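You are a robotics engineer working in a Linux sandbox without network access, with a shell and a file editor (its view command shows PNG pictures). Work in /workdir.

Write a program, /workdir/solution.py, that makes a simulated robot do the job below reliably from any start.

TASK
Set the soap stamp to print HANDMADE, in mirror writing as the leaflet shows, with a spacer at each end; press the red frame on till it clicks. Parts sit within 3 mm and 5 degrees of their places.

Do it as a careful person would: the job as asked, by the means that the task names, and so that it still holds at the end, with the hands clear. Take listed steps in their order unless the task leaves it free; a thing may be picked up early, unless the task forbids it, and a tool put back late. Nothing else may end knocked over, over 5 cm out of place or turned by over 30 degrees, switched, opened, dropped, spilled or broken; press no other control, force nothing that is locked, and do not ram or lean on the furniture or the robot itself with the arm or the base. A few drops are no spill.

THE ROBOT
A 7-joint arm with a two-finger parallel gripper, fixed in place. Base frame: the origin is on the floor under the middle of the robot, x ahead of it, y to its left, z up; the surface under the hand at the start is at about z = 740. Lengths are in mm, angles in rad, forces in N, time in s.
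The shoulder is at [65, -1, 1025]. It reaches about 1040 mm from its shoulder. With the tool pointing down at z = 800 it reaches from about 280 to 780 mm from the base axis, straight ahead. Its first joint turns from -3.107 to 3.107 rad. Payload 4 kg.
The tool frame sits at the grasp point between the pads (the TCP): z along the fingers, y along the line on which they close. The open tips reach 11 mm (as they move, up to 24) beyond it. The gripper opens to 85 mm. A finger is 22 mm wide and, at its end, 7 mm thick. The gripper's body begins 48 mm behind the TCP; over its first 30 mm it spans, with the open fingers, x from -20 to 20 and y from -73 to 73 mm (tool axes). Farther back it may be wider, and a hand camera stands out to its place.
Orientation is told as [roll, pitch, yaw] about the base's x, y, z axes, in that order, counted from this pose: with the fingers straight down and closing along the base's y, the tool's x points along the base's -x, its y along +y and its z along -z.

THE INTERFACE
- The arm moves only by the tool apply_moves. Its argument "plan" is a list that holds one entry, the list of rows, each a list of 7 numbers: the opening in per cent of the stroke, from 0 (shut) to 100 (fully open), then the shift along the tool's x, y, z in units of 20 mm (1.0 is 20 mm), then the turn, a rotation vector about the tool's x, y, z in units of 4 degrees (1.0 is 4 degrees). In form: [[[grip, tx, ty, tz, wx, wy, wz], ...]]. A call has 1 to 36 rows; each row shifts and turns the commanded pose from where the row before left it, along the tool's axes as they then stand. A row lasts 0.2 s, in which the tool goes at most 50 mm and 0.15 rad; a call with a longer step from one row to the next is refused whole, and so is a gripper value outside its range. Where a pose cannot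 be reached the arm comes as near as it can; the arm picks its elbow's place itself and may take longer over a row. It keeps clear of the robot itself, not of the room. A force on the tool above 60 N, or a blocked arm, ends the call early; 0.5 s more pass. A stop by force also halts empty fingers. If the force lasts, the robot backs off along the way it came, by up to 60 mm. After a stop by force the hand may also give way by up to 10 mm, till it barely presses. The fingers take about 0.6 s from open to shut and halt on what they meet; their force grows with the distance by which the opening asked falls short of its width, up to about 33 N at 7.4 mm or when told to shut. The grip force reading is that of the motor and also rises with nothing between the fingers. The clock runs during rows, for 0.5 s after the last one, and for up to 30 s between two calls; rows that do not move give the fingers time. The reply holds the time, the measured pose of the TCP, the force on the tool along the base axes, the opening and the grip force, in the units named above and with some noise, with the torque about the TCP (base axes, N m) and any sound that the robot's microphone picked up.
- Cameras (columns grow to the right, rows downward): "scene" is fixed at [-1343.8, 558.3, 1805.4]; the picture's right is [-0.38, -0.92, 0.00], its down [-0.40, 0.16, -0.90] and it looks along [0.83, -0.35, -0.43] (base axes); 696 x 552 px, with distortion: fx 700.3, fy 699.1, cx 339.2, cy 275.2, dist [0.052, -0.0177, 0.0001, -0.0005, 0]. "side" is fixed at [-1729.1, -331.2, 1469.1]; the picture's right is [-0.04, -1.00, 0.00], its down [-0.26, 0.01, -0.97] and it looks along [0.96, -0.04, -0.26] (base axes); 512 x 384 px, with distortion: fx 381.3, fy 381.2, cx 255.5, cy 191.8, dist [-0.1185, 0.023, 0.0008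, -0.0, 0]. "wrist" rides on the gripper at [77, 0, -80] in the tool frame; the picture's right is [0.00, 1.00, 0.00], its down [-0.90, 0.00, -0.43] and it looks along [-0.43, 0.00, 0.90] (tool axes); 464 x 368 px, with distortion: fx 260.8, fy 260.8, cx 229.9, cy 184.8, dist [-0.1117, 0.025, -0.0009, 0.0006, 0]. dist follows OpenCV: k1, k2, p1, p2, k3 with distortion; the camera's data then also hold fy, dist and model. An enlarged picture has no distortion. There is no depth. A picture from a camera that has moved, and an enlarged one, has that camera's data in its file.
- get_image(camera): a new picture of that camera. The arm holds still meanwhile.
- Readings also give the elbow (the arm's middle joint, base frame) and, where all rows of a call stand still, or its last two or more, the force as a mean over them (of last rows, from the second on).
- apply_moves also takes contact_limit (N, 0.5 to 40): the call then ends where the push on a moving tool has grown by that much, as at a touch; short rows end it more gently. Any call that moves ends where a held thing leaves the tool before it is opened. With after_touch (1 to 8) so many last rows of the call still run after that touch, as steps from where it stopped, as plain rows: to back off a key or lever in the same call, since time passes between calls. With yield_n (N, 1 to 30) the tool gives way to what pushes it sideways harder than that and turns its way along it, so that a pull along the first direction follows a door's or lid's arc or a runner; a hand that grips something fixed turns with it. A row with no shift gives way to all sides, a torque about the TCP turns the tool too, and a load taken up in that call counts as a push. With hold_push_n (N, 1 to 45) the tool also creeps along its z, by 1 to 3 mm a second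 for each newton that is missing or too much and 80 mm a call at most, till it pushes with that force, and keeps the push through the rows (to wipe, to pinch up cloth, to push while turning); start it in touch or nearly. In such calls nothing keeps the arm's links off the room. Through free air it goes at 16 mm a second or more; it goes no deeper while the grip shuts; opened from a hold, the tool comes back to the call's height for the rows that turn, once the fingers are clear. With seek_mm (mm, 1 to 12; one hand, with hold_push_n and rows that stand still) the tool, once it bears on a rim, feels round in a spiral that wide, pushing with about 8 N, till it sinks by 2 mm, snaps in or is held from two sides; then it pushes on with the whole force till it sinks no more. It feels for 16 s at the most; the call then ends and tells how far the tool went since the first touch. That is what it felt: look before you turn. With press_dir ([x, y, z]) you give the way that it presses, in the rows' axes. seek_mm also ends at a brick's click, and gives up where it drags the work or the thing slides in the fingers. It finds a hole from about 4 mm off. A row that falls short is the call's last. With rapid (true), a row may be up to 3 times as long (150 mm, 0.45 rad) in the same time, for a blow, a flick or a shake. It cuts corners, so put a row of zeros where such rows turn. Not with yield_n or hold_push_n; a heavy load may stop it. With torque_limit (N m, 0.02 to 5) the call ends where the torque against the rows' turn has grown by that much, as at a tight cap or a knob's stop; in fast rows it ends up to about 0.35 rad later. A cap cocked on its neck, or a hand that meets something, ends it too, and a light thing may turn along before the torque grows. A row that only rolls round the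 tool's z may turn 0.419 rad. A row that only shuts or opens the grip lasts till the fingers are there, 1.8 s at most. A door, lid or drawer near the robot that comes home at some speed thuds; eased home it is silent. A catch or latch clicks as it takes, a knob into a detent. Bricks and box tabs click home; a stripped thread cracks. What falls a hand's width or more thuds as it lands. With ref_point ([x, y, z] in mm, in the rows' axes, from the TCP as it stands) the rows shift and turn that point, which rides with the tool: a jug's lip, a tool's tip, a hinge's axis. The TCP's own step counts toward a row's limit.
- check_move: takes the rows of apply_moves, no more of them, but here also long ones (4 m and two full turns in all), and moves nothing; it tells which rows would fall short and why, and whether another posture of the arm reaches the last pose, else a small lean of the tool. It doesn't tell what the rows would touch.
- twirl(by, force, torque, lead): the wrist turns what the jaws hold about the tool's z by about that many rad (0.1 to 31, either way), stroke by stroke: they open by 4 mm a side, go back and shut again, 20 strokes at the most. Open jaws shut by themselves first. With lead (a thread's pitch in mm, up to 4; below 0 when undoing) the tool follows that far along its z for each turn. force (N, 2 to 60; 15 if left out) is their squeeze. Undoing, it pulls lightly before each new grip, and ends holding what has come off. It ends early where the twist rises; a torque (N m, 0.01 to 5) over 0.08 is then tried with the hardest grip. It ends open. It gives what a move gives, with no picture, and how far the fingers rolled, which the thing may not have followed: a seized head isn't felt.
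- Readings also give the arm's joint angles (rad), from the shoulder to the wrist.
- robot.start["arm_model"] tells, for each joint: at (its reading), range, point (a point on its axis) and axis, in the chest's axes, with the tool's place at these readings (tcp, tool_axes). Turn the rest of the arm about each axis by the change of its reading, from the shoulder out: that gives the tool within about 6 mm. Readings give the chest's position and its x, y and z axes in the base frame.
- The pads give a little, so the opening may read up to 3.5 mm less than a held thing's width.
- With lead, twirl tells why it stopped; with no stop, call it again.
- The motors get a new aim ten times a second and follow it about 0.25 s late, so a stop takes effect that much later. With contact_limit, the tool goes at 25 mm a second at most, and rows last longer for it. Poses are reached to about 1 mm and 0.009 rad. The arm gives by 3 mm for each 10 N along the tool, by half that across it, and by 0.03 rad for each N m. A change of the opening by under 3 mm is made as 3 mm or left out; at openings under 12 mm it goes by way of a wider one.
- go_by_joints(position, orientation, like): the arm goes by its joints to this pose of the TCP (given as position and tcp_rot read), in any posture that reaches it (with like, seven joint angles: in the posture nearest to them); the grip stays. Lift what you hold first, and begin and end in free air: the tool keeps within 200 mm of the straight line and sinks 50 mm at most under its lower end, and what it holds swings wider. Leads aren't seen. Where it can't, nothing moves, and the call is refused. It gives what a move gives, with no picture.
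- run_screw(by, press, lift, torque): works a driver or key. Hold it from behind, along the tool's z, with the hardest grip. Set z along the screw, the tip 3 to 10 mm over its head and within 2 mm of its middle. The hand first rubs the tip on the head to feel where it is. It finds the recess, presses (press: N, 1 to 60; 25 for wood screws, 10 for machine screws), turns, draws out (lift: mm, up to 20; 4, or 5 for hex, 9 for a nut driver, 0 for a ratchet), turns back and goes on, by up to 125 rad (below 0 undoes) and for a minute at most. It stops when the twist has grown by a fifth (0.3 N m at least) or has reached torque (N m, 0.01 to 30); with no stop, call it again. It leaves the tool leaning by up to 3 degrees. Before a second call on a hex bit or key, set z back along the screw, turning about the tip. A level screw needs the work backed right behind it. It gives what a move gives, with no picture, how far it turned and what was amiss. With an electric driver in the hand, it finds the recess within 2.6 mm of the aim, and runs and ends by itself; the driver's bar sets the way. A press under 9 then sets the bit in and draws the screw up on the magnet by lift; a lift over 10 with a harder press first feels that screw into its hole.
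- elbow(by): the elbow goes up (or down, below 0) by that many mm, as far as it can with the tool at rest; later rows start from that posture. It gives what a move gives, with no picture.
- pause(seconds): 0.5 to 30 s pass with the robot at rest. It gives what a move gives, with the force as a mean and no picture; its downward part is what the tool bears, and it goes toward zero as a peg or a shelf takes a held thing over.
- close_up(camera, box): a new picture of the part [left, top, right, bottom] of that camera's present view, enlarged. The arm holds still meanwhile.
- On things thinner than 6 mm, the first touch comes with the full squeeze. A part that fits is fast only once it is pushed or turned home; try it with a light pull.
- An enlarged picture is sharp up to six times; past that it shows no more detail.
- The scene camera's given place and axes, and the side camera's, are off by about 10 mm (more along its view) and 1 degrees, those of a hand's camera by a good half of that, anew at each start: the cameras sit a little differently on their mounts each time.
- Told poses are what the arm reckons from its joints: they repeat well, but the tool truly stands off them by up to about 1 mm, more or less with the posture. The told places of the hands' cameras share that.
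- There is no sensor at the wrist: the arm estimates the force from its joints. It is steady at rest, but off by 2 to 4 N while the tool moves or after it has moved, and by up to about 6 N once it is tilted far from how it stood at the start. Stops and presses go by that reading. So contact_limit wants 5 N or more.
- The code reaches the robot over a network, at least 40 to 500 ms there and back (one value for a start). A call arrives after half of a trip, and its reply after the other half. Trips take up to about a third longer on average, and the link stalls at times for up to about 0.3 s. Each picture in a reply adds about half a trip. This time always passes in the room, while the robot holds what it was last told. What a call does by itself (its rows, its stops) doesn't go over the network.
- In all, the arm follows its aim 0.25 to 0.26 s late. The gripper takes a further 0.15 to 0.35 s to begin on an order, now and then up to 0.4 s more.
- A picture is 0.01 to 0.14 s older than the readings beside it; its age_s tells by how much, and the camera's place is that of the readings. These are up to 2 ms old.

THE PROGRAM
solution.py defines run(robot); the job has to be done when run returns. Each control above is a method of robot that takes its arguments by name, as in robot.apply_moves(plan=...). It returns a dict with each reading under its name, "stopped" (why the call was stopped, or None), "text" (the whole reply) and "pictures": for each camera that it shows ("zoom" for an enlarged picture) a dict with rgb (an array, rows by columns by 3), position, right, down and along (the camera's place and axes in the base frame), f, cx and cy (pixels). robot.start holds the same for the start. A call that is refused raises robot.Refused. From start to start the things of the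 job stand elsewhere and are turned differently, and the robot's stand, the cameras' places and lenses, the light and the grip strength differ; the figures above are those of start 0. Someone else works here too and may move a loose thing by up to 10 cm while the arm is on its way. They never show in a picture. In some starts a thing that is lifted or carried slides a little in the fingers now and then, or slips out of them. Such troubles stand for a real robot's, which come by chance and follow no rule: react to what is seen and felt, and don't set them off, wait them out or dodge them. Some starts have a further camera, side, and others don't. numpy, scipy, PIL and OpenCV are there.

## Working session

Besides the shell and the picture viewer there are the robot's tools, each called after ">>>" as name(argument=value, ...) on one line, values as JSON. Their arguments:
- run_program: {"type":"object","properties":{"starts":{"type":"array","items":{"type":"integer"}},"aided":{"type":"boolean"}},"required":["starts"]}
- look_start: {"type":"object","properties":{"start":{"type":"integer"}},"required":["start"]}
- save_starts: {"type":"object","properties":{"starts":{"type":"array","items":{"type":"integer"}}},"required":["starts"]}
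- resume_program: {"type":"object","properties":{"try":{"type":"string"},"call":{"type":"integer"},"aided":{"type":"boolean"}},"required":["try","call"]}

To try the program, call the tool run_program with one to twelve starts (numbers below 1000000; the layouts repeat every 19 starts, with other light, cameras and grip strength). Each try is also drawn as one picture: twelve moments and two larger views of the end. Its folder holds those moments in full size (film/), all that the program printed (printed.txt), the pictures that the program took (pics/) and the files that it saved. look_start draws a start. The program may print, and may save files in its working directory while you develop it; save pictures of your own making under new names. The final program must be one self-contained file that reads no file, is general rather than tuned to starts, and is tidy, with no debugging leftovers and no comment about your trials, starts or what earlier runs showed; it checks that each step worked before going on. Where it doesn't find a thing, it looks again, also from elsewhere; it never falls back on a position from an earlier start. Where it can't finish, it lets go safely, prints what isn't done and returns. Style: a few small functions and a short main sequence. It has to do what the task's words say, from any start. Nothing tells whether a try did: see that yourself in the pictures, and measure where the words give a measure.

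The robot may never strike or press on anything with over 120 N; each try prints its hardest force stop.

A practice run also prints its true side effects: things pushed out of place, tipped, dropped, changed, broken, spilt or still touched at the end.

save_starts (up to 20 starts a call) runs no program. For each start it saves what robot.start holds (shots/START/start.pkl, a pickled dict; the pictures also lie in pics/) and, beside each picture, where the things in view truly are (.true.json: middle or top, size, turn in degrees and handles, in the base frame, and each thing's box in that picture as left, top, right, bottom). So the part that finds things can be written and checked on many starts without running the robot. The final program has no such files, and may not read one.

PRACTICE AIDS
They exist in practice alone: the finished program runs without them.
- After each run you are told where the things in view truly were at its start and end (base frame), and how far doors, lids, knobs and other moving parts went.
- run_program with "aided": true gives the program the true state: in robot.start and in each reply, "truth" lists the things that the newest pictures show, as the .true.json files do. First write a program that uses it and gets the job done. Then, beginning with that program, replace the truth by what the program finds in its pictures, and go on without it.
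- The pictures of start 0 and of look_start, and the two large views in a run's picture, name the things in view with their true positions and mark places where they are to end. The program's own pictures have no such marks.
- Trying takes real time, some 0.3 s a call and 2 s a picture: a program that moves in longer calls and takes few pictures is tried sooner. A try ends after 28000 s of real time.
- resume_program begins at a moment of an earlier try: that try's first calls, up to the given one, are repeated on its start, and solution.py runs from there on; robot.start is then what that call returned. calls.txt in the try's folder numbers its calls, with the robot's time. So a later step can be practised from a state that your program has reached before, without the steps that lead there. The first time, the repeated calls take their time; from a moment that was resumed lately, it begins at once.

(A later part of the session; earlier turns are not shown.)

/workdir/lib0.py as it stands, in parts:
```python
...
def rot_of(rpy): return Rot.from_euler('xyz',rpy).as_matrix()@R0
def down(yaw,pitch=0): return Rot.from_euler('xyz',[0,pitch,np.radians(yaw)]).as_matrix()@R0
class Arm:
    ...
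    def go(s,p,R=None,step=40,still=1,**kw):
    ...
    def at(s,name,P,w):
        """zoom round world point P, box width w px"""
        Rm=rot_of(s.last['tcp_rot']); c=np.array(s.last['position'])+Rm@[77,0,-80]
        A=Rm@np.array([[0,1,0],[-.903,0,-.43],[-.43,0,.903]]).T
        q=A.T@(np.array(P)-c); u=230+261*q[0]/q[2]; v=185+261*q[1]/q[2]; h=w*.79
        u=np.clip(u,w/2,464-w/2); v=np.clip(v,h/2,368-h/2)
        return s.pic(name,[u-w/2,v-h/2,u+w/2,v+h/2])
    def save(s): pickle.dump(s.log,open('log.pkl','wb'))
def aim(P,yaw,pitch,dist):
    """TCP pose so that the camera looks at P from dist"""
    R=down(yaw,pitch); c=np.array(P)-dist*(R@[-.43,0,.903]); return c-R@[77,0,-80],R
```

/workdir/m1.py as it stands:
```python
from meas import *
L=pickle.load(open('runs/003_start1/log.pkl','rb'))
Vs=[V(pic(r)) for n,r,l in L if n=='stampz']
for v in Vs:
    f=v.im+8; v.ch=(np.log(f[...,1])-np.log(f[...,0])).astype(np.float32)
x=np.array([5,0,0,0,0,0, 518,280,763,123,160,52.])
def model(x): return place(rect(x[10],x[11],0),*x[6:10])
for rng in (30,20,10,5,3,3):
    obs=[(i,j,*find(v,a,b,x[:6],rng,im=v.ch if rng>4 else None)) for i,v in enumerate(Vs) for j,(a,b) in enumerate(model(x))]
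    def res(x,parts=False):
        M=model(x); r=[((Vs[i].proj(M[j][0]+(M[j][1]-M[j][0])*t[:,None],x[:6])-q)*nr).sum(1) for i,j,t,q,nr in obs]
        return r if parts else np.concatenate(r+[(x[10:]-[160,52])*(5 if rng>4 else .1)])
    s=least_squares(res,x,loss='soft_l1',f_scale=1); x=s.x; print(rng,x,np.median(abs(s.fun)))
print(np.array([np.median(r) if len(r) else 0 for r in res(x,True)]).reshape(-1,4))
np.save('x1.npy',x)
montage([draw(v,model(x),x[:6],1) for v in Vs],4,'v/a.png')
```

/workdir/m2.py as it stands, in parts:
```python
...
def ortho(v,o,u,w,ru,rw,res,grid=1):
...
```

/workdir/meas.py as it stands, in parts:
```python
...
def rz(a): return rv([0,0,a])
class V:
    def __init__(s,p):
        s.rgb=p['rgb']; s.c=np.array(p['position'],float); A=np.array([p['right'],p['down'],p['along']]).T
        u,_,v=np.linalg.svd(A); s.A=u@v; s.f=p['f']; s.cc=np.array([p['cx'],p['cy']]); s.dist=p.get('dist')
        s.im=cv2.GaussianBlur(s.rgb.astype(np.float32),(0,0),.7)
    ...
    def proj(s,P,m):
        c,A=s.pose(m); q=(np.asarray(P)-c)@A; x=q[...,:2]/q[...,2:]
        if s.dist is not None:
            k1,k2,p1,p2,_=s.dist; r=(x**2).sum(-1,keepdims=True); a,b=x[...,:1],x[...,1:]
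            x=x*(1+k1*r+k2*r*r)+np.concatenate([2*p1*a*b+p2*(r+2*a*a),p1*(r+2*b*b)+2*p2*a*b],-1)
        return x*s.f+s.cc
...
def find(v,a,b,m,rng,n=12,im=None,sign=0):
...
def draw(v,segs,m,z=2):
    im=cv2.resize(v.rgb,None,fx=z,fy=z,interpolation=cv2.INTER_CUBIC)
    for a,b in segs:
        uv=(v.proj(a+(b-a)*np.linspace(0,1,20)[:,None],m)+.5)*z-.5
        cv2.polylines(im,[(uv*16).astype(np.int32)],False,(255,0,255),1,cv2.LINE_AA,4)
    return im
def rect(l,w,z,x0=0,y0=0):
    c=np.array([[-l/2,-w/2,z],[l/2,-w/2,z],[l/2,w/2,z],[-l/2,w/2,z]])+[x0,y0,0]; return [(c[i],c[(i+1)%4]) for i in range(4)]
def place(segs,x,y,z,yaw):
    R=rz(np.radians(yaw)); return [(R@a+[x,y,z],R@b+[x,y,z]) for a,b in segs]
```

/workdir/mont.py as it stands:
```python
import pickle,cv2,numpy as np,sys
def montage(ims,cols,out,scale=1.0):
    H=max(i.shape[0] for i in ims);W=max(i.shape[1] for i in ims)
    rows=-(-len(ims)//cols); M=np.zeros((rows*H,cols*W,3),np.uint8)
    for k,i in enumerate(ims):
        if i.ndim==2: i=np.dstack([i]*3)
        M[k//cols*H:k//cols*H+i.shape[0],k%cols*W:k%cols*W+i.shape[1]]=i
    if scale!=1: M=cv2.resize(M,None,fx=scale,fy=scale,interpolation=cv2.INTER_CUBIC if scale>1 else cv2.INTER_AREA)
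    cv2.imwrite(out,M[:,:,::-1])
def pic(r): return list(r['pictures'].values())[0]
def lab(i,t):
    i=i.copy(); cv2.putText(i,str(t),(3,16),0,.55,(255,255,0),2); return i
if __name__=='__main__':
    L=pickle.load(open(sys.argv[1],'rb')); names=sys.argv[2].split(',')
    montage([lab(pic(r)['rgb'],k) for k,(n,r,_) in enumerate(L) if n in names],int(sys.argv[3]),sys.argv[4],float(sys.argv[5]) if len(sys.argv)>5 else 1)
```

```bash
cd /workdir; sed -i "s/s.cc=np.array(\[p\['cx'\],p\['cy'\]\])/s.cc=np.array([p['cx'],p['cy']])-.5/" meas.py; python3 m1.py; cat > m4.py <<'EOF'
from meas import *
L=pickle.load(open('runs/003_start1/log.pkl','rb'))
X=np.load('x1.npy'); m=X[:6]
def fit(Vs,model,x,rngs,sel=None,prior=None):
    x=np.array(x,float); x0=x.copy()
    for rng in rngs:
        obs=[(i,j,*find(v,a,b,m,rng)) for i,v in enumerate(Vs) for j,(a,b) in enumerate(model(x)) if sel is None or sel(i,j)]
        def res(x,parts=False):
            M=model(x); r=[((Vs[i].proj(M[j][0]+(M[j][1]-M[j][0])*t[:,None],m)-q)*nr).sum(1) for i,j,t,q,nr in obs]
            return r if parts else np.concatenate(r+[(x-x0)*.01])
        s=least_squares(res,x,loss='soft_l1',f_scale=.5); x=s.x
    print(x,np.median(abs(s.fun)))
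    return x
Vs=[V(pic(L[k][1])) for k in (41,43,45)]
fm=lambda x: place(rect(x[4],x[5],0)+rect(x[6],x[7],0),*x[:4])
x=fit(Vs,fm,[395.3,487.8,753.5,-34,156,40,121,16],(6,4,2,2))
ims=[draw(v,fm(x),m,1) for v in Vs]
Vs=[V(pic(L[k][1])) for k in (35,37,39)]
sm=lambda x: place(rect(x[4],x[5],0),*x[:4])
x=fit(Vs,sm,[390.3,424.8,766,-34,11.6,14.6],(14,8,4,2))
ims+=[draw(v,sm(x),m,1) for v in Vs]
x0=x
def sm2(x): return place([(np.array([-5,s*x[1]/2,x[0]]),np.array([5,s*x[1]/2,x[0]])) for s in (-1,1)]+[(np.array([-x[2]/2,s*8,x[0]]),np.array([-x[2]/2,s*9.5,x[0]])) for s in (-1,1)]+[(np.array([x[2]/2,s*8,x[0]]),np.array([x[2]/2,s*9.5,x[0]])) for s in (-1,1)],*x0[:4])
x=fit(Vs,sm2,[-12,19.6,11.6],(8,4,2))
ims+=[draw(v,sm2(x),m,1) for v in Vs]
montage(ims,3,'v/a.png',1.3)
from m2 import ortho
R=rz(np.radians(X[9])); o=X[6:9]
ims=[ortho(V(pic(L[10][1])),o,R[:,0],R[:,1],(55,67),(-12,12),40),ortho(V(pic(L[11][1])),o,R[:,0],R[:,1],(-67,-55),(-12,12),40)]
R=rz(np.radians(x0[3])); o=x0[:3]
ims+=[ortho(V(pic(L[39][1])),o+[0,0,dz],R[:,0],R[:,1],(-6.5,6.5),(-12,12),40) for dz in (0,-12)]
montage(ims,4,'v/b.png')
EOF
python3 m4.py
```

```text
30 [  6.1    3.19  -4.92   0.07   0.2   -1.39 517.07 281.05 764.47 123.45 159.99  52.09] 0.2740132803604225
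20 [  6.12   3.05  -5.     0.02   0.18  -1.26 517.06 281.09 764.41 123.34 159.99  52.13] 0.18789635564996626
10 [  6.07   3.06  -4.98   0.02   0.2   -1.32 517.05 281.1  764.4  123.4  159.99  52.12] 0.19290664450798398
5 [  6.06   3.07  -4.99   0.02   0.2   -1.32 517.05 281.1  764.41 123.4  159.99  52.12] 0.19287084441054925
3 [  5.93   2.42  -4.49  -0.13   0.23  -1.35 517.09 281.1  764.23 123.46 158.86  51.15] 0.1825807169423077
3 [  5.95   2.4   -4.69  -0.13   0.23  -1.34 517.09 281.11 764.22 123.45 159.02  51.21] 0.17640058596854818
[[-0.04  0.04  0.53 -0.04]
 [ 0.14  0.   -0.13  0.32]
 [-0.29  0.13 -0.04 -0.4 ]
 [ 0.57 -0.11 -0.06 -0.02]
 [-0.23 -0.02  0.82  0.03]
 [-0.12 -0.13  0.   -0.09]
 [ 0.16 -0.07 -0.51  0.  ]
 [ 0.01  0.35 -0.51  0.03]
 [ 0.07 -0.1   0.5   0.16]
 [-0.32  0.14 -0.39 -0.02]]
[395.39 487.42 753.75 -33.06 155.7   39.64 122.27  17.11] 0.29350177388044674
[390.   425.1  766.05 -33.03  11.24  14.46] 0.993375114699202
[-11.87  19.43  11.22] 0.9594884269533724
```

View /workdir/v/b.png

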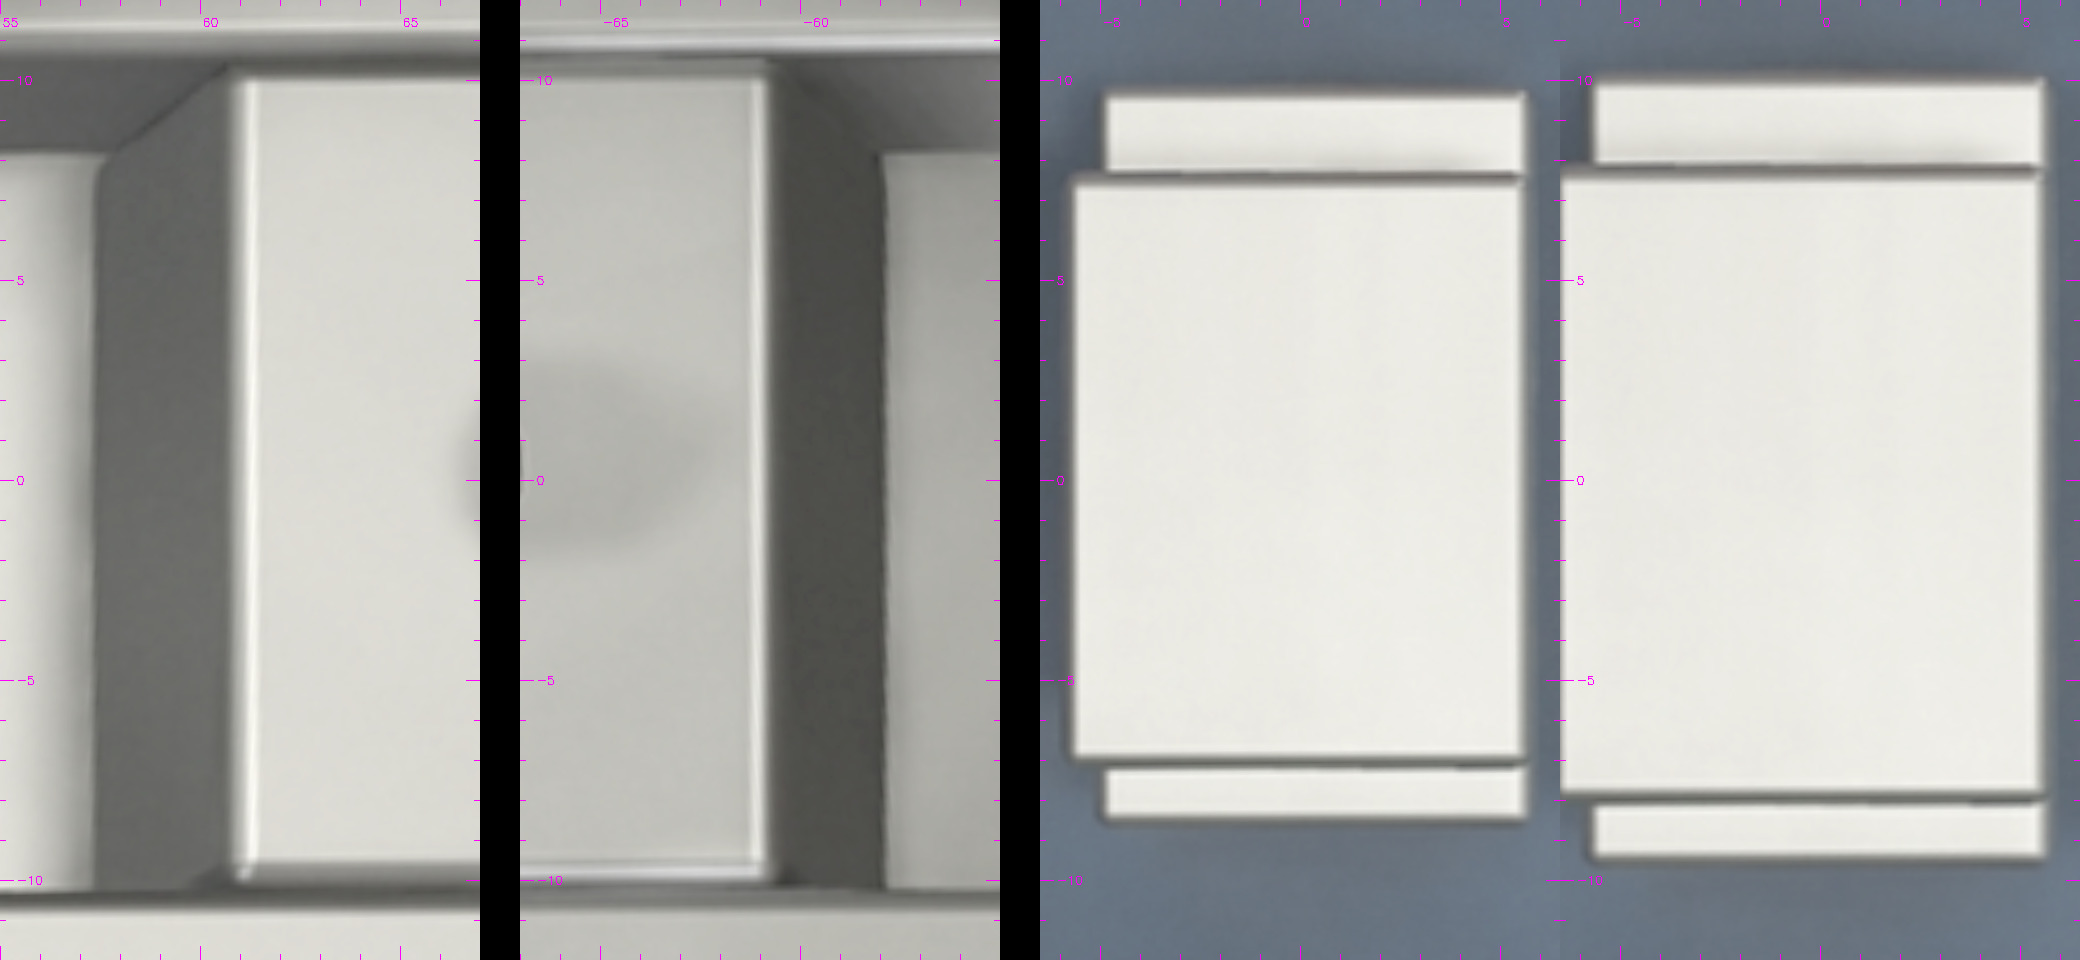

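```bash
cd /workdir; python3 -c "
import pickle,numpy as np
from lib0 import *
np.set_printoptions(precision=2,suppress=True,linewidth=200)
a=np.arcsin(.4301)
M=np.array([[0,1,0],[-np.cos(a),0,-np.sin(a)],[-np.sin(a),0,np.cos(a)]]).T
O=[];E=[]
for n,r,l in pickle.load(open('runs/003_start1/log.pkl','rb')):
    p=list(r['pictures'].values())[0]; A=np.array([p['right'],p['down'],p['along']]).T; R=A@M.T
    O.append((R,p['position']-l['position'])); E.append(Rot.from_matrix(rot_of(l['tcp_rot']).T@R).as_rotvec())
A=np.vstack([np.hstack([R,np.eye(3)]) for R,d in O]); b=np.hstack([d for R,d in O]); x=np.linalg.lstsq(A,b,rcond=None)[0]
print(x,(A@x-b).reshape(-1,3).std(0),np.mean(E,0)*1000,np.std(E,0)*1000)
"
cat lib0.py > solution.py; cat >> solution.py <<'EOF'
def settle(a,p,R,n=4):
    for i in range(n):
        e=np.array(p)-a.last['position']
        print('   off',np.round(e,2))
        if i and abs(e).max()<.15: break
        a.go(a.p+e,R,still=1)
def run(robot):
    a=Arm(robot)
    sp=np.array([390.6,424.6,744]); R=down(-33)
    p=sp-R[:,0]*5.8+[0,0,12+24]
    a.g=32; a.go([450,350,900],R); a.go(p+[0,0,30],R); settle(a,p+[0,0,30],R)
    a.pic('w'); a.at('z',sp+[0,0,15],100)
    a.go(a.p-[0,0,30],R,step=10); settle(a,p,R)
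    a.at('z',sp+[0,0,12],77)
    a.g=0; a.go(a.p,R,still=3); print(a.last['text'])
    a.at('z',sp+[0,0,12],77)
    a.go(a.p+[0,0,45],R,step=15); a.at('z',a.p+R@[6,0,24],77)
    R=down(-56.55); S=np.array([517.7,280.6,764.2]); b=S+R[:,0]*52
    p=b-R[:,0]*5.8+[0,0,12+24]
    a.go(p+[0,0,25],R); settle(a,p+[0,0,25],R); a.pic('w'); a.at('z',a.p+R@[6,0,24],77); a.at('z',b,230)
    a.go(a.p-[0,0,23],R,step=10); settle(a,p+[0,0,2],R); a.pic('w'); a.at('z',a.p+R@[6,0,24],77); a.at('z',b,230)
    for d in (.2,.2,.2,-.2,-.2,-.2):
        a.go(a.p+R[:,1]*d)
    for i in range(5):
        a.go(a.p-[0,0,3],R,step=1,contact_limit=6)
        if a.last['stopped']: break
    print(a.last['text'])
    a.at('z',a.p+R@[6,0,24],77)
    a.g=27; a.go(a.p,still=2); a.at('z',a.p+R@[6,0,24],77)
    a.go(a.p+[0,0,30],step=10); a.pic('w'); a.at('z',b,100)
    # tip height at several openings
    for g in (0,18,27,50):
        a.g=g; a.go([430,300,800],R); a.go([430,300,770],R); a.go([430,300,750],R,step=1,contact_limit=6); print(a.last['text']); print(robot.pause(seconds=.5)['text']); a.go(a.p+[0,0,20])
    for t in a.log[-1][1].get('truth',[]): print(t)
    a.save()
EOF
```

```text
[ 76.93   0.04 -79.58  -0.61   0.51   0.84] [0.16 0.14 0.26] [ 0.57 -0.52 -0.51] [0.92 1.25 0.82]
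```

>>> run_program(starts=[1], aided=true)

```text
start 1: the program ran to its end; ended at 74 s after 71 calls; force stops 0; side effects: none; picture: runs/004_start1/film.png
truly, at the start (base frame, mm): steel stamp block middle [518.0, 280.0, 755.0], turned 123.0 degrees; letter e block middle [696.0, 129.0, 756.0], turned -49.0 degrees; letter d block middle [655.0, 94.0, 756.0], turned -49.0 degrees; letter a block middle [710.0, 30.0, 756.0], turned -49.0 degrees; letter m block middle [641.0, 193.0, 756.0], turned -49.0 degrees; letter d block middle [751.0, 65.0, 756.0], turned -49.0 degrees; letter n block middle [600.0, 157.0, 756.0], turned -49.0 degrees; letter a block middle [723.0, 97.0, 756.0], turned -49.0 degrees; letter h block middle [682.0, 62.0, 756.0], turned -49.0 degrees; blank spacer middle [341.0, 457.0, 755.0], turned -34.0 degrees; blank spacer middle [391.0, 424.0, 755.0], turned -34.0 degrees; red keeper frame middle [396.0, 487.0, 749.0], turned -34.0 degrees; letter t block middle [628.0, 126.0, 756.0], turned -49.0 degrees; letter l block middle [669.0, 161.0, 756.0], turned -49.0 degrees; type tray middle [675.0, 111.0, 745.0], turned -49.0 degrees; frame tray middle [382.0, 466.0, 745.0], turned -34.0 degrees
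truly, at the end (base frame, mm): steel stamp block middle [518.0, 280.0, 755.0], turned 123.0 degrees; letter e block middle [696.0, 129.0, 756.0], turned -49.0 degrees; letter d block middle [655.0, 94.0, 756.0], turned -49.0 degrees; letter a block middle [710.0, 30.0, 756.0], turned -49.0 degrees; letter d block middle [751.0, 65.0, 756.0], turned -49.0 degrees; letter n block middle [600.0, 157.0, 756.0], turned -49.0 degrees; letter a block middle [723.0, 97.0, 756.0], turned -49.0 degrees; letter h block middle [682.0, 62.0, 756.0], turned -49.0 degrees; blank spacer middle [341.0, 457.0, 755.0], turned -34.0 degrees; blank spacer middle [490.0, 323.0, 765.0], turned -57.0 degrees; red keeper frame middle [396.0, 487.0, 749.0], turned -34.0 degrees; frame tray middle [382.0, 466.0, 745.0], turned -34.0 degrees; letter t block middle [628.0, 126.0, 756.0], turned -49.0 degrees; letter l block middle [669.0, 161.0, 756.0], turned -49.0 degrees; type tray middle [675.0, 111.0, 745.0], turned -49.0 degrees; leaflet middle [629.0, 583.0, 873.0], turned -63.0 degrees
chest axes: [[1.0, 0.0, 0.0], [0.0, 1.0, 0.0], [0.0, 0.0, 1.0]]
go [429.8 300.  782.5] err [-0.3 -0.1  0.2] [ 0.08 -0.22  0.  ] F [0.1, 1.3, -1.7] w 42.7 0.1 None 73.8 [0.421, 0.778, -0.412, 1.735, 0.449, 0.721, 1.087]
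{'name': 'steel stamp block', 'centre': [518.0, 280.0, 755.0], 'size': [160.0, 52.0, 31.0], 'yaw': 123.0, 'tilt': 0, 'foot_top_z': [740.0, 771.0]}
{'name': 'letter e block', 'centre': [696.0, 129.0, 756.0], 'size': [12.0, 20.0, 24.0], 'yaw': -49.0, 'tilt': 0, 'foot_top_z': [744.0, 768.0]}
{'name': 'letter d block', 'centre': [655.0, 94.0, 756.0], 'size': [12.0, 20.0, 24.0], 'yaw': -49.0, 'tilt': 0, 'foot_top_z': [744.0, 768.0]}
{'name': 'letter a block', 'centre': [710.0, 30.0, 756.0], 'size': [12.0, 20.0, 24.0], 'yaw': -49.0, 'tilt': 0, 'foot_top_z': [744.0, 768.0]}
{'name': 'letter m block', 'centre': [641.0, 193.0, 756.0], 'size': [12.0, 20.0, 24.0], 'yaw': -49.0, 'tilt': 0, 'foot_top_z': [744.0, 768.0]}
{'name': 'letter d block', 'centre': [751.0, 65.0, 756.0], 'size': [12.0, 20.0, 24.0], 'yaw': -49.0, 'tilt': 0, 'foot_top_z': [744.0, 768.0]}
{'name': 'letter n block', 'centre': [600.0, 157.0, 756.0], 'size': [12.0, 20.0, 24.0], 'yaw': -49.0, 'tilt': 0, 'foot_top_z': [744.0, 768.0]}
{'name': 'letter a block', 'centre': [723.0, 97.0, 756.0], 'size': [12.0, 20.0, 24.0], 'yaw': -49.0, 'tilt': 0, 'foot_top_z': [744.0, 768.0]}
{'name': 'letter h block', 'centre': [682.0, 62.0, 756.0], 'size': [12.0, 20.0, 24.0], 'yaw': -49.0, 'tilt': 0, 'foot_top_z': [744.0, 768.0]}
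{'name': 'blank spacer', 'centre': [341.0, 457.0, 755.0], 'size': [12.0, 20.0, 22.0], 'yaw': -34.0, 'tilt': 0, 'foot_top_z': [744.0, 765.0]}
{'name': 'blank spacer', 'centre': [490.0, 323.0, 765.0], 'size': [12.0, 20.0, 22.0], 'yaw': -57.0, 'tilt': 0, 'foot_top_z': [754.0, 775.0]}
{'name': 'red keeper frame', 'centre': [396.0, 487.0, 749.0], 'size': [156.0, 40.0, 10.0], 'yaw': -34.0, 'tilt': 0, 'foot_top_z': [744.0, 753.0]}
{'name': 'frame tray', 'centre': [382.0, 466.0, 745.0], 'size': [200.0, 125.0, 11.0], 'yaw': -34.0, 'tilt': 0, 'foot_top_z': [740.0, 751.0]}
{'name': 'letter t block', 'centre': [628.0, 126.0, 756.0], 'size': [12.0, 20.0, 24.0], 'yaw': -49.0, 'tilt': 0, 'foot_top_z': [744.0, 768.0]}
{'name': 'letter l block', 'centre': [669.0, 161.0, 756.0], 'size': [12.0, 20.0, 24.0], 'yaw': -49.0, 'tilt': 0, 'foot_top_z': [744.0, 768.0]}
{'name': 'type tray', 'centre': [675.0, 111.0, 745.0], 'size': [225.0, 125.0, 11.0], 'yaw': -49.0, 'tilt': 0, 'foot_top_z': [740.0, 751.0]}
```

```bash
cd /workdir; grep -vE '^(\{|chest|elbow|joint|tcp_rot|wrist_torque|time)' runs/004_start1/printed.txt | sed 's/ \[[^]]*\]$//'; python3 mont.py runs/004_start1/log.pkl w,z 4 v/a.png
```

```text
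go [450 350 900] err [-0.7 -0.2  0. ] [-0.16 -0.03  0.11] F [1.3, -0.6, 0.8] w 27.6 0.1 None 2.3
go [395.5 421.4 810. ] err [-0.2  0.6  0.2] [-0.16 -0.03  0.11] F [1.4, -0.8, 1.3] w 27.6 0.2 None 3.9
   off
go [395.6 420.9 809.8] err [-0.5  0.   0.3] [-0.16 -0.03  0.11] F [0.8, 0.2, 1.1] w 27.6 0.0 None 4.9
   off
go [396.  421.4 809.7] err [-0.4  0.3  0.6] [-0.16 -0.03  0.11] F [0.3, 0.2, 0.8] w 27.6 0.0 None 5.9
   off
go [395.9 421.2 809.4] err [-0.3  0.5  0.9] [-0.16 -0.03  0.11] F [0.1, 0.4, 0.8] w 27.6 0.0 None 6.9
   off
go [395.7 420.9 809.1] err [-0.4  0.2 -0.1] [-0.16 -0.03  0.11] F [0.9, 0.6, 1.7] w 27.6 0.0 None 7.9
go [395.7 420.9 779.1] err [-1.1  0.7  0.3] [-0.16 -0.03  0.11] F [1.3, -0.6, 0.5] w 27.6 0.0 None 9.6
   off
go [396.6 420.7 779.7] err [-0.6 -0.   0. ] [-0.16 -0.03  0.11] F [0.4, 0.1, 0.3] w 27.6 0.0 None 10.5
   off
go [396.1 421.5 780. ] err [-0.6  0.8  0.8] [-0.16 -0.03  0.11] F [1.6, -0.2, -0.8] w 27.6 0.0 None 11.5
   off
go [396.  420.6 779.2] err [-0.2  0.5  0.4] [-0.16 -0.03  0.11] F [1.1, 1.1, -0.7] w 27.6 0.0 None 12.5
   off
go [395.7 421.  779.6] err [-0.9  0.5  0.1] [-0.16 -0.03  0.11] F [1.1, 0.6, 0.0] w 27.6 0.0 None 13.5
go [395.7 421.  779.6] err [-0.8  0.5  0.2] [-0.16 -0.03  0.11] F [1.2, 0.6, 0.0] w 15.0 31.5 None 15.4
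position:
wrist_force:
mean force:
width: 15.0
gripper_force: 31.5
go [395.7 421.  824.6] err [-0.5  0.7  1. ] [-0.16 -0.03  0.11] F [1.5, -0.6, -0.1] w 15.0 32.1 None 17.0
go [492.2 319.1 825.2] err [-0.3  0.3  0. ] [0.   0.21 0.17] F [0.1, 0.0, 0.5] w 15.0 31.4 None 18.7
   off
go [492.6 318.9 825.2] err [-0.9  0.9  0.3] [0.1  0.27 0.23] F [0.3, 0.3, 0.5] w 15.0 31.7 None 19.7
   off
go [493.1 318.2 824.9] err [-1.   0.4  0.5] [0.1  0.27 0.23] F [-1.0, 0.5, 1.0] w 15.0 31.8 None 20.7
   off
go [493.2 318.8 824.7] err [-0.6  0.8  0.6] [0.1  0.27 0.23] F [-0.4, -0.7, 1.0] w 15.0 32.0 None 21.7
   off
go [492.9 318.3 824.6] err [-1.   0.3  0.8] [0.1  0.27 0.23] F [0.7, -0.1, 1.0] w 15.0 31.6 None 22.7
go [492.9 318.3 801.6] err [-0.5  0.4  0.2] [0.1  0.27 0.23] F [1.0, 0.0, 1.5] w 15.0 31.9 None 24.5
   off
go [492.7 318.8 802. ] err [-0.2 -0.2  0.1] [0.1  0.27 0.23] F [1.0, 0.0, 1.3] w 15.0 31.5 None 25.5
   off
go [492.4 319.3 802.1] err [-1. -0. -0.] [0.1  0.27 0.23] F [1.5, 0.6, 1.3] w 15.0 32.3 None 26.5
   off
go [493.3 319.2 802.2] err [-0.9  0.5 -0. ] [0.1  0.27 0.23] F [0.4, 0.3, 0.7] w 15.0 32.1 None 27.5
   off
go [493.1 318.6 802.2] err [-0.6  1.1  0.1] [0.1  0.27 0.23] F [0.2, 0.3, 0.8] w 15.0 32.1 None 28.4
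go [493.3 318.7 802.2] err [-0.8  1.   0.1] [0.1  0.27 0.23] F [0.3, 0.3, 0.8] w 15.0 31.3 None 29.9
go [493.4 318.9 802.2] err [-0.9  0.8  0.1] [0.1  0.27 0.23] F [0.5, 0.3, 0.8] w 15.0 31.5 None 30.9
go [493.6 319.  802.2] err [-0.2  0.2 -0.2] [0.1  0.27 0.23] F [0.6, 0.7, 0.6] w 15.0 32.0 None 31.8
go [493.4 318.9 802.2] err [-0.   0.3 -0.1] [0.1  0.27 0.23] F [0.7, 0.5, 0.7] w 15.0 31.5 None 32.8
go [493.3 318.7 802.2] err [ 0.1  0.6 -0.1] [0.1  0.27 0.23] F [0.3, 0.4, 0.5] w 15.0 31.7 None 33.8
go [493.1 318.6 802.2] err [ 0.3  0.7 -0.1] [0.1  0.27 0.23] F [0.5, 0.5, 0.6] w 15.0 31.5 None 34.8
go [493.1 318.6 799.2] err [-0.5  0.4  0.1] [0.1  0.27 0.23] F [0.4, 0.4, 1.4] w 15.0 31.9 None 36.2
go [493.1 318.6 796.2] err [-0.4  0.2 -0.2] [0.1  0.27 0.23] F [1.2, 0.6, 2.1] w 15.0 32.0 None 37.6
go [493.1 318.6 793.2] err [-0.4  0.6  0.7] [0.1  0.27 0.23] F [0.3, -0.2, 3.2] w 15.0 31.9 None 39.0
go [493.1 318.6 790.2] err [-0.5  0.4  0.3] [0.1  0.27 0.23] F [1.2, 0.4, 2.3] w 15.0 31.5 None 40.4
go [493.1 318.6 787.2] err [-0.2  0.6  2.5] [0.13 0.22 0.23] F [-0.6, -0.3, 5.0] w 15.0 32.0 None 41.8
position:
wrist_force:
width: 15.0
gripper_force: 32.0
go [493.1 318.6 787.2] err [-0.1  0.6  1.2] [0.03 0.16 0.23] F [-0.6, 0.8, 3.5] w 22.8 0.0 None 43.3
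go [493.1 318.6 817.2] err [-0.3 -0.1  0.4] [0.13 0.22 0.23] F [1.1, -1.1, -0.1] w 22.8 0.0 None 44.8
go [430 300 800] err [-0.7 -0.1  0.3] [0.03 0.16 0.23] F [1.3, 0.4, -0.2] w 0.0 26.3 None 46.3
go [430 300 770] err [-0.8  0.4  0.7] [0.13 0.22 0.23] F [1.3, -0.9, 1.6] w 0.0 25.9 None 47.3
go [430 300 750] err [-0.6  0.1 14.3] [0.13 0.22 0.23] F [0.0, 0.7, 1.7] w 0.0 25.8 stopped in row 11: the force on the tool changed by as much as was asked; the commanded pose now lies on the row's line, as far along as the tool got 50.0
position:
wrist_force:
width: 0.0
gripper_force: 25.8
stopped in row 11: the force on the tool changed by as much as was asked; the commanded pose now lies on the row's line, as far along as the tool got
position:
wrist_force:
width: 0.0
gripper_force: 25.8
stopped in row 11: the force on the tool changed by as much as was asked; the commanded pose now lies on the row's line, as far along as the tool got
position:
wrist_force:
mean force:
width: 0.0
gripper_force: 25.5
go [429.4 300.1 784.3] err [-0.3  0.4  0.4] [0. 0. 0.] F [-0.1, 0.4, -0.7] w 0.0 25.7 None 52.0
go [430 300 800] err [-0.2  0.3 -0.6] [-0.24 -0.16 -0.06] F [0.5, 1.0, 0.9] w 14.7 0.1 None 53.5
go [430 300 770] err [ 0.6  0.5 -0.1] [-0.24 -0.16 -0.06] F [0.3, 0.0, 1.4] w 14.7 0.1 None 54.5
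go [430 300 750] err [ 0.5  0.  14.7] [-0.24 -0.16 -0.06] F [0.0, 0.4, 2.1] w 14.7 0.1 stopped in row 10: the force on the tool changed by as much as was asked; the commanded pose now lies on the row's line, as far along as the tool got 57.1
position:
wrist_force:
width: 14.7
gripper_force: 0.1
stopped in row 10: the force on the tool changed by as much as was asked; the commanded pose now lies on the row's line, as far along as the tool got
position:
wrist_force:
width: 14.7
gripper_force: 0.1
stopped in row 10: the force on the tool changed by as much as was asked; the commanded pose now lies on the row's line, as far along as the tool got
position:
wrist_force:
mean force:
width: 14.7
gripper_force: 0.1
go [430.5 300.  784.7] err [-0.6 -0.2  0. ] [0. 0. 0.] F [0.0, 0.0, -1.4] w 14.7 0.2 None 59.1
go [430 300 800] err [-0.5 -0.3  0. ] [ 0.19  0.13 -0.06] F [0.7, 0.2, -0.8] w 22.8 0.1 None 60.6
go [430 300 770] err [-0.8  0.3  0. ] [ 0.19  0.13 -0.06] F [-0.8, -0.2, 1.5] w 22.8 0.1 None 61.6
go [430 300 750] err [-0.3  0.5 14.5] [ 0.19  0.13 -0.06] F [0.4, 0.1, 2.9] w 22.8 0.1 stopped in row 10: the force on the tool changed by as much as was asked; the commanded pose now lies on the row's line, as far along as the tool got 64.2
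position:
wrist_force:
width: 22.8
gripper_force: 0.1
stopped in row 10: the force on the tool changed by as much as was asked; the commanded pose now lies on the row's line, as far along as the tool got
position:
wrist_force:
width: 22.8
gripper_force: 0.1
stopped in row 10: the force on the tool changed by as much as was asked; the commanded pose now lies on the row's line, as far along as the tool got
position:
wrist_force:
mean force:
width: 22.8
gripper_force: 0.2
go [429.7 300.5 784.5] err [-0.6 -0.3 -0.1] [0. 0. 0.] F [1.1, 0.4, -0.2] w 22.8 0.0 None 66.2
go [430 300 800] err [-0.1 -0.2 -0.3] [-0.11 -0.35  0.06] F [0.0, -0.4, 0.2] w 42.7 0.1 None 67.7
go [430 300 770] err [-0.5  0.1 -0.1] [-0.14 -0.3  -0.06] F [1.1, 1.1, 0.9] w 42.7 0.1 None 68.7
go [430 300 750] err [-0.2  0.  12.5] [-0.16 -0.17 -0.06] F [0.2, 0.0, 2.1] w 42.7 0.2 stopped in row 12: the force on the tool changed by as much as was asked; the commanded pose now lies on the row's line, as far along as the tool got 71.7
position:
wrist_force:
width: 42.7
gripper_force: 0.2
stopped in row 12: the force on the tool changed by as much as was asked; the commanded pose now lies on the row's line, as far along as the tool got
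position:
wrist_force:
width: 42.7
gripper_force: 0.2
stopped in row 12: the force on the tool changed by as much as was asked; the commanded pose now lies on the row's line, as far along as the tool got
position:
wrist_force:
mean force:
width: 42.7
gripper_force: 0.3
go [429.8 300.  782.5] err [-0.3 -0.1  0.2] [ 0.08 -0.22  0.  ] F [0.1, 1.3, -1.7] w 42.7 0.1 None 73.8
```

View /workdir/v/a.png

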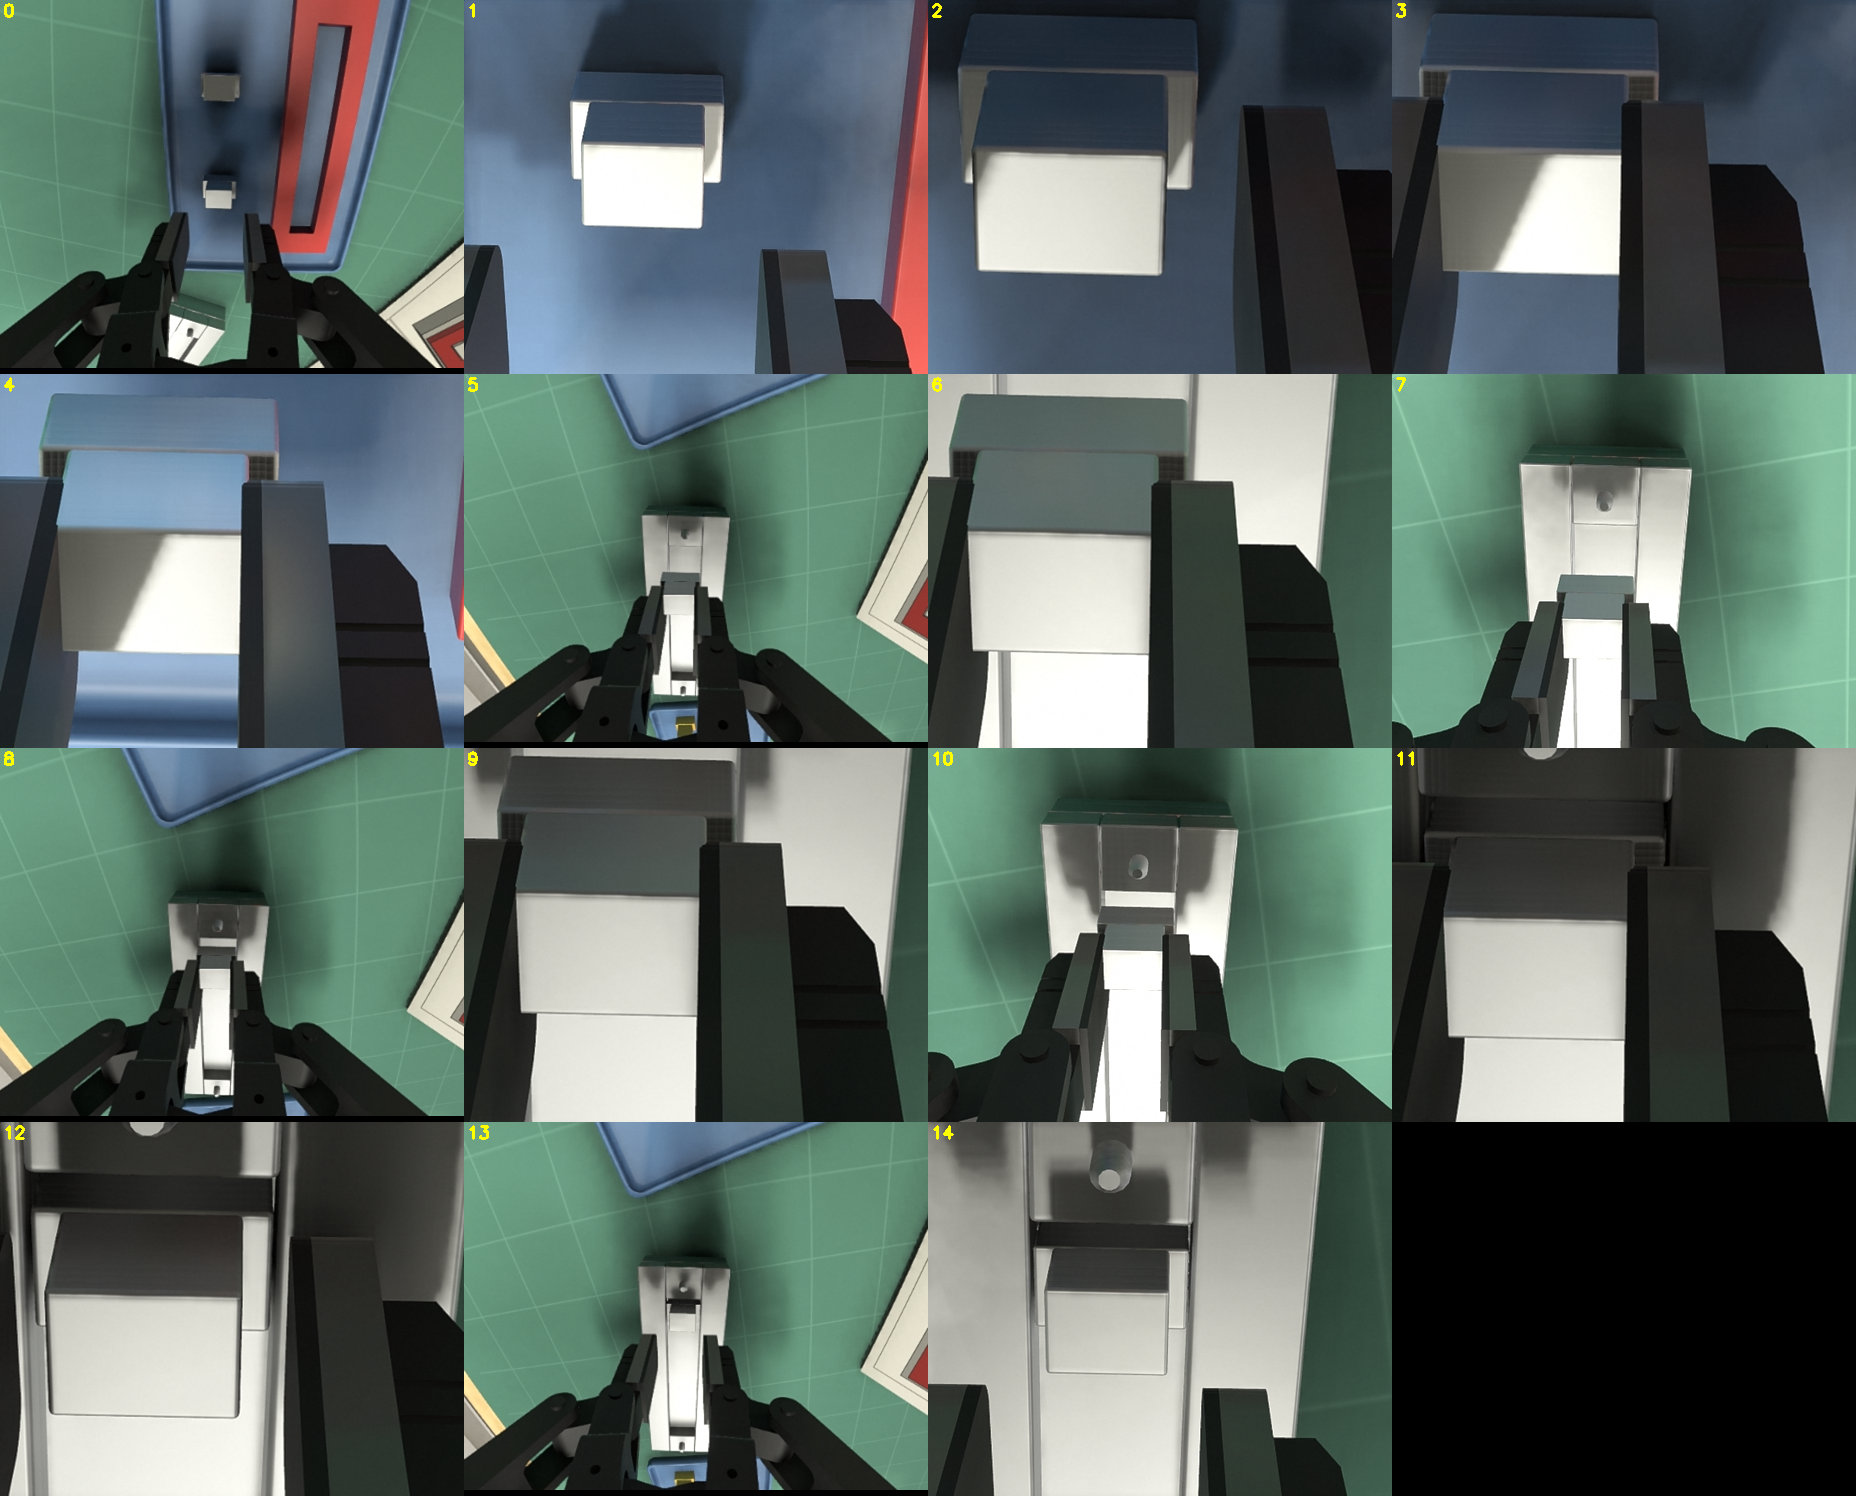

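```bash
cd /workdir; cat lib0.py > solution.py; cat >> solution.py <<'EOF'
def fitreach(p,R):
    w=p-R[:,2]*309.5-[60,0,1025]; h=np.hypot(*w[:2]); m=np.sqrt(715**2-w[2]**2)
    return p-np.r_[w[:2]/h*max(0,h-m),0],R
def run(robot):
    a=Arm(robot); T={}
    def note(r):
        for t in r.get('truth',[]): T[(t['name'],tuple(t['centre']))]=t
    note(robot.start)
    for az in (0,15,30,45,60,75,90):
        a.go([60+540*np.cos(np.radians(az)),540*np.sin(np.radians(az)),1000],down(az-90)); note(a.pic('survey'))
        if az==15:
            P=np.mean([t['centre'] for t in T.values() if 'letter' in t['name']],0)
            a.at('farlet',P,150); a.at('farlet',P,77)
    S=np.array([t['centre'] for t in T.values() if 'steel' in t['name']][0]); S[2]=764
    a.go([S[0]*.9,S[1]*.9,950],down(-45))
    for yaw,pitch,d in ((-45,0,230),(-45,-.3,200),(-105,0,190),(-135,-.25,230),(-165,.3,200),(-225,0,200),(-225,.3,230)):
        a.go(*fitreach(*aim(S,yaw,pitch,d))); note(a.at('stampz',S,290))
    a.go([S[0]*.85,S[1]*.85,950],down(-135)); note(a.pic('leaf'))
    a.go([S[0]*.85,S[1]*.85,950],down(-45,0)); note(a.pic('leaf'))
    a.go([S[0]*.85,S[1]*.85,980],down(20,-.4)); note(a.pic('leaf'))
    a.g=0; a.go([S[0]*.85,S[1]*.85,850],down(-45,0),still=3); a.at('fing',a.p-[0,0,10],100)
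    a.g=100
    for nm,d,w in (('spacer',180,100),('keeper',220,260),('letter e',190,200),('letter h',190,120)):
        t=[t for t in T.values() if nm in t['name']][0]
        a.go(*fitreach(*aim(t['centre'],t['yaw'],0,d))); note(a.at(nm,t['centre'],w))
    a.save(); pickle.dump(list(T.values()),open('truth.pkl','wb'))
    print([t for t in T.values() if 'leaflet' in t['name']])
EOF
```

```text
(no output)
```

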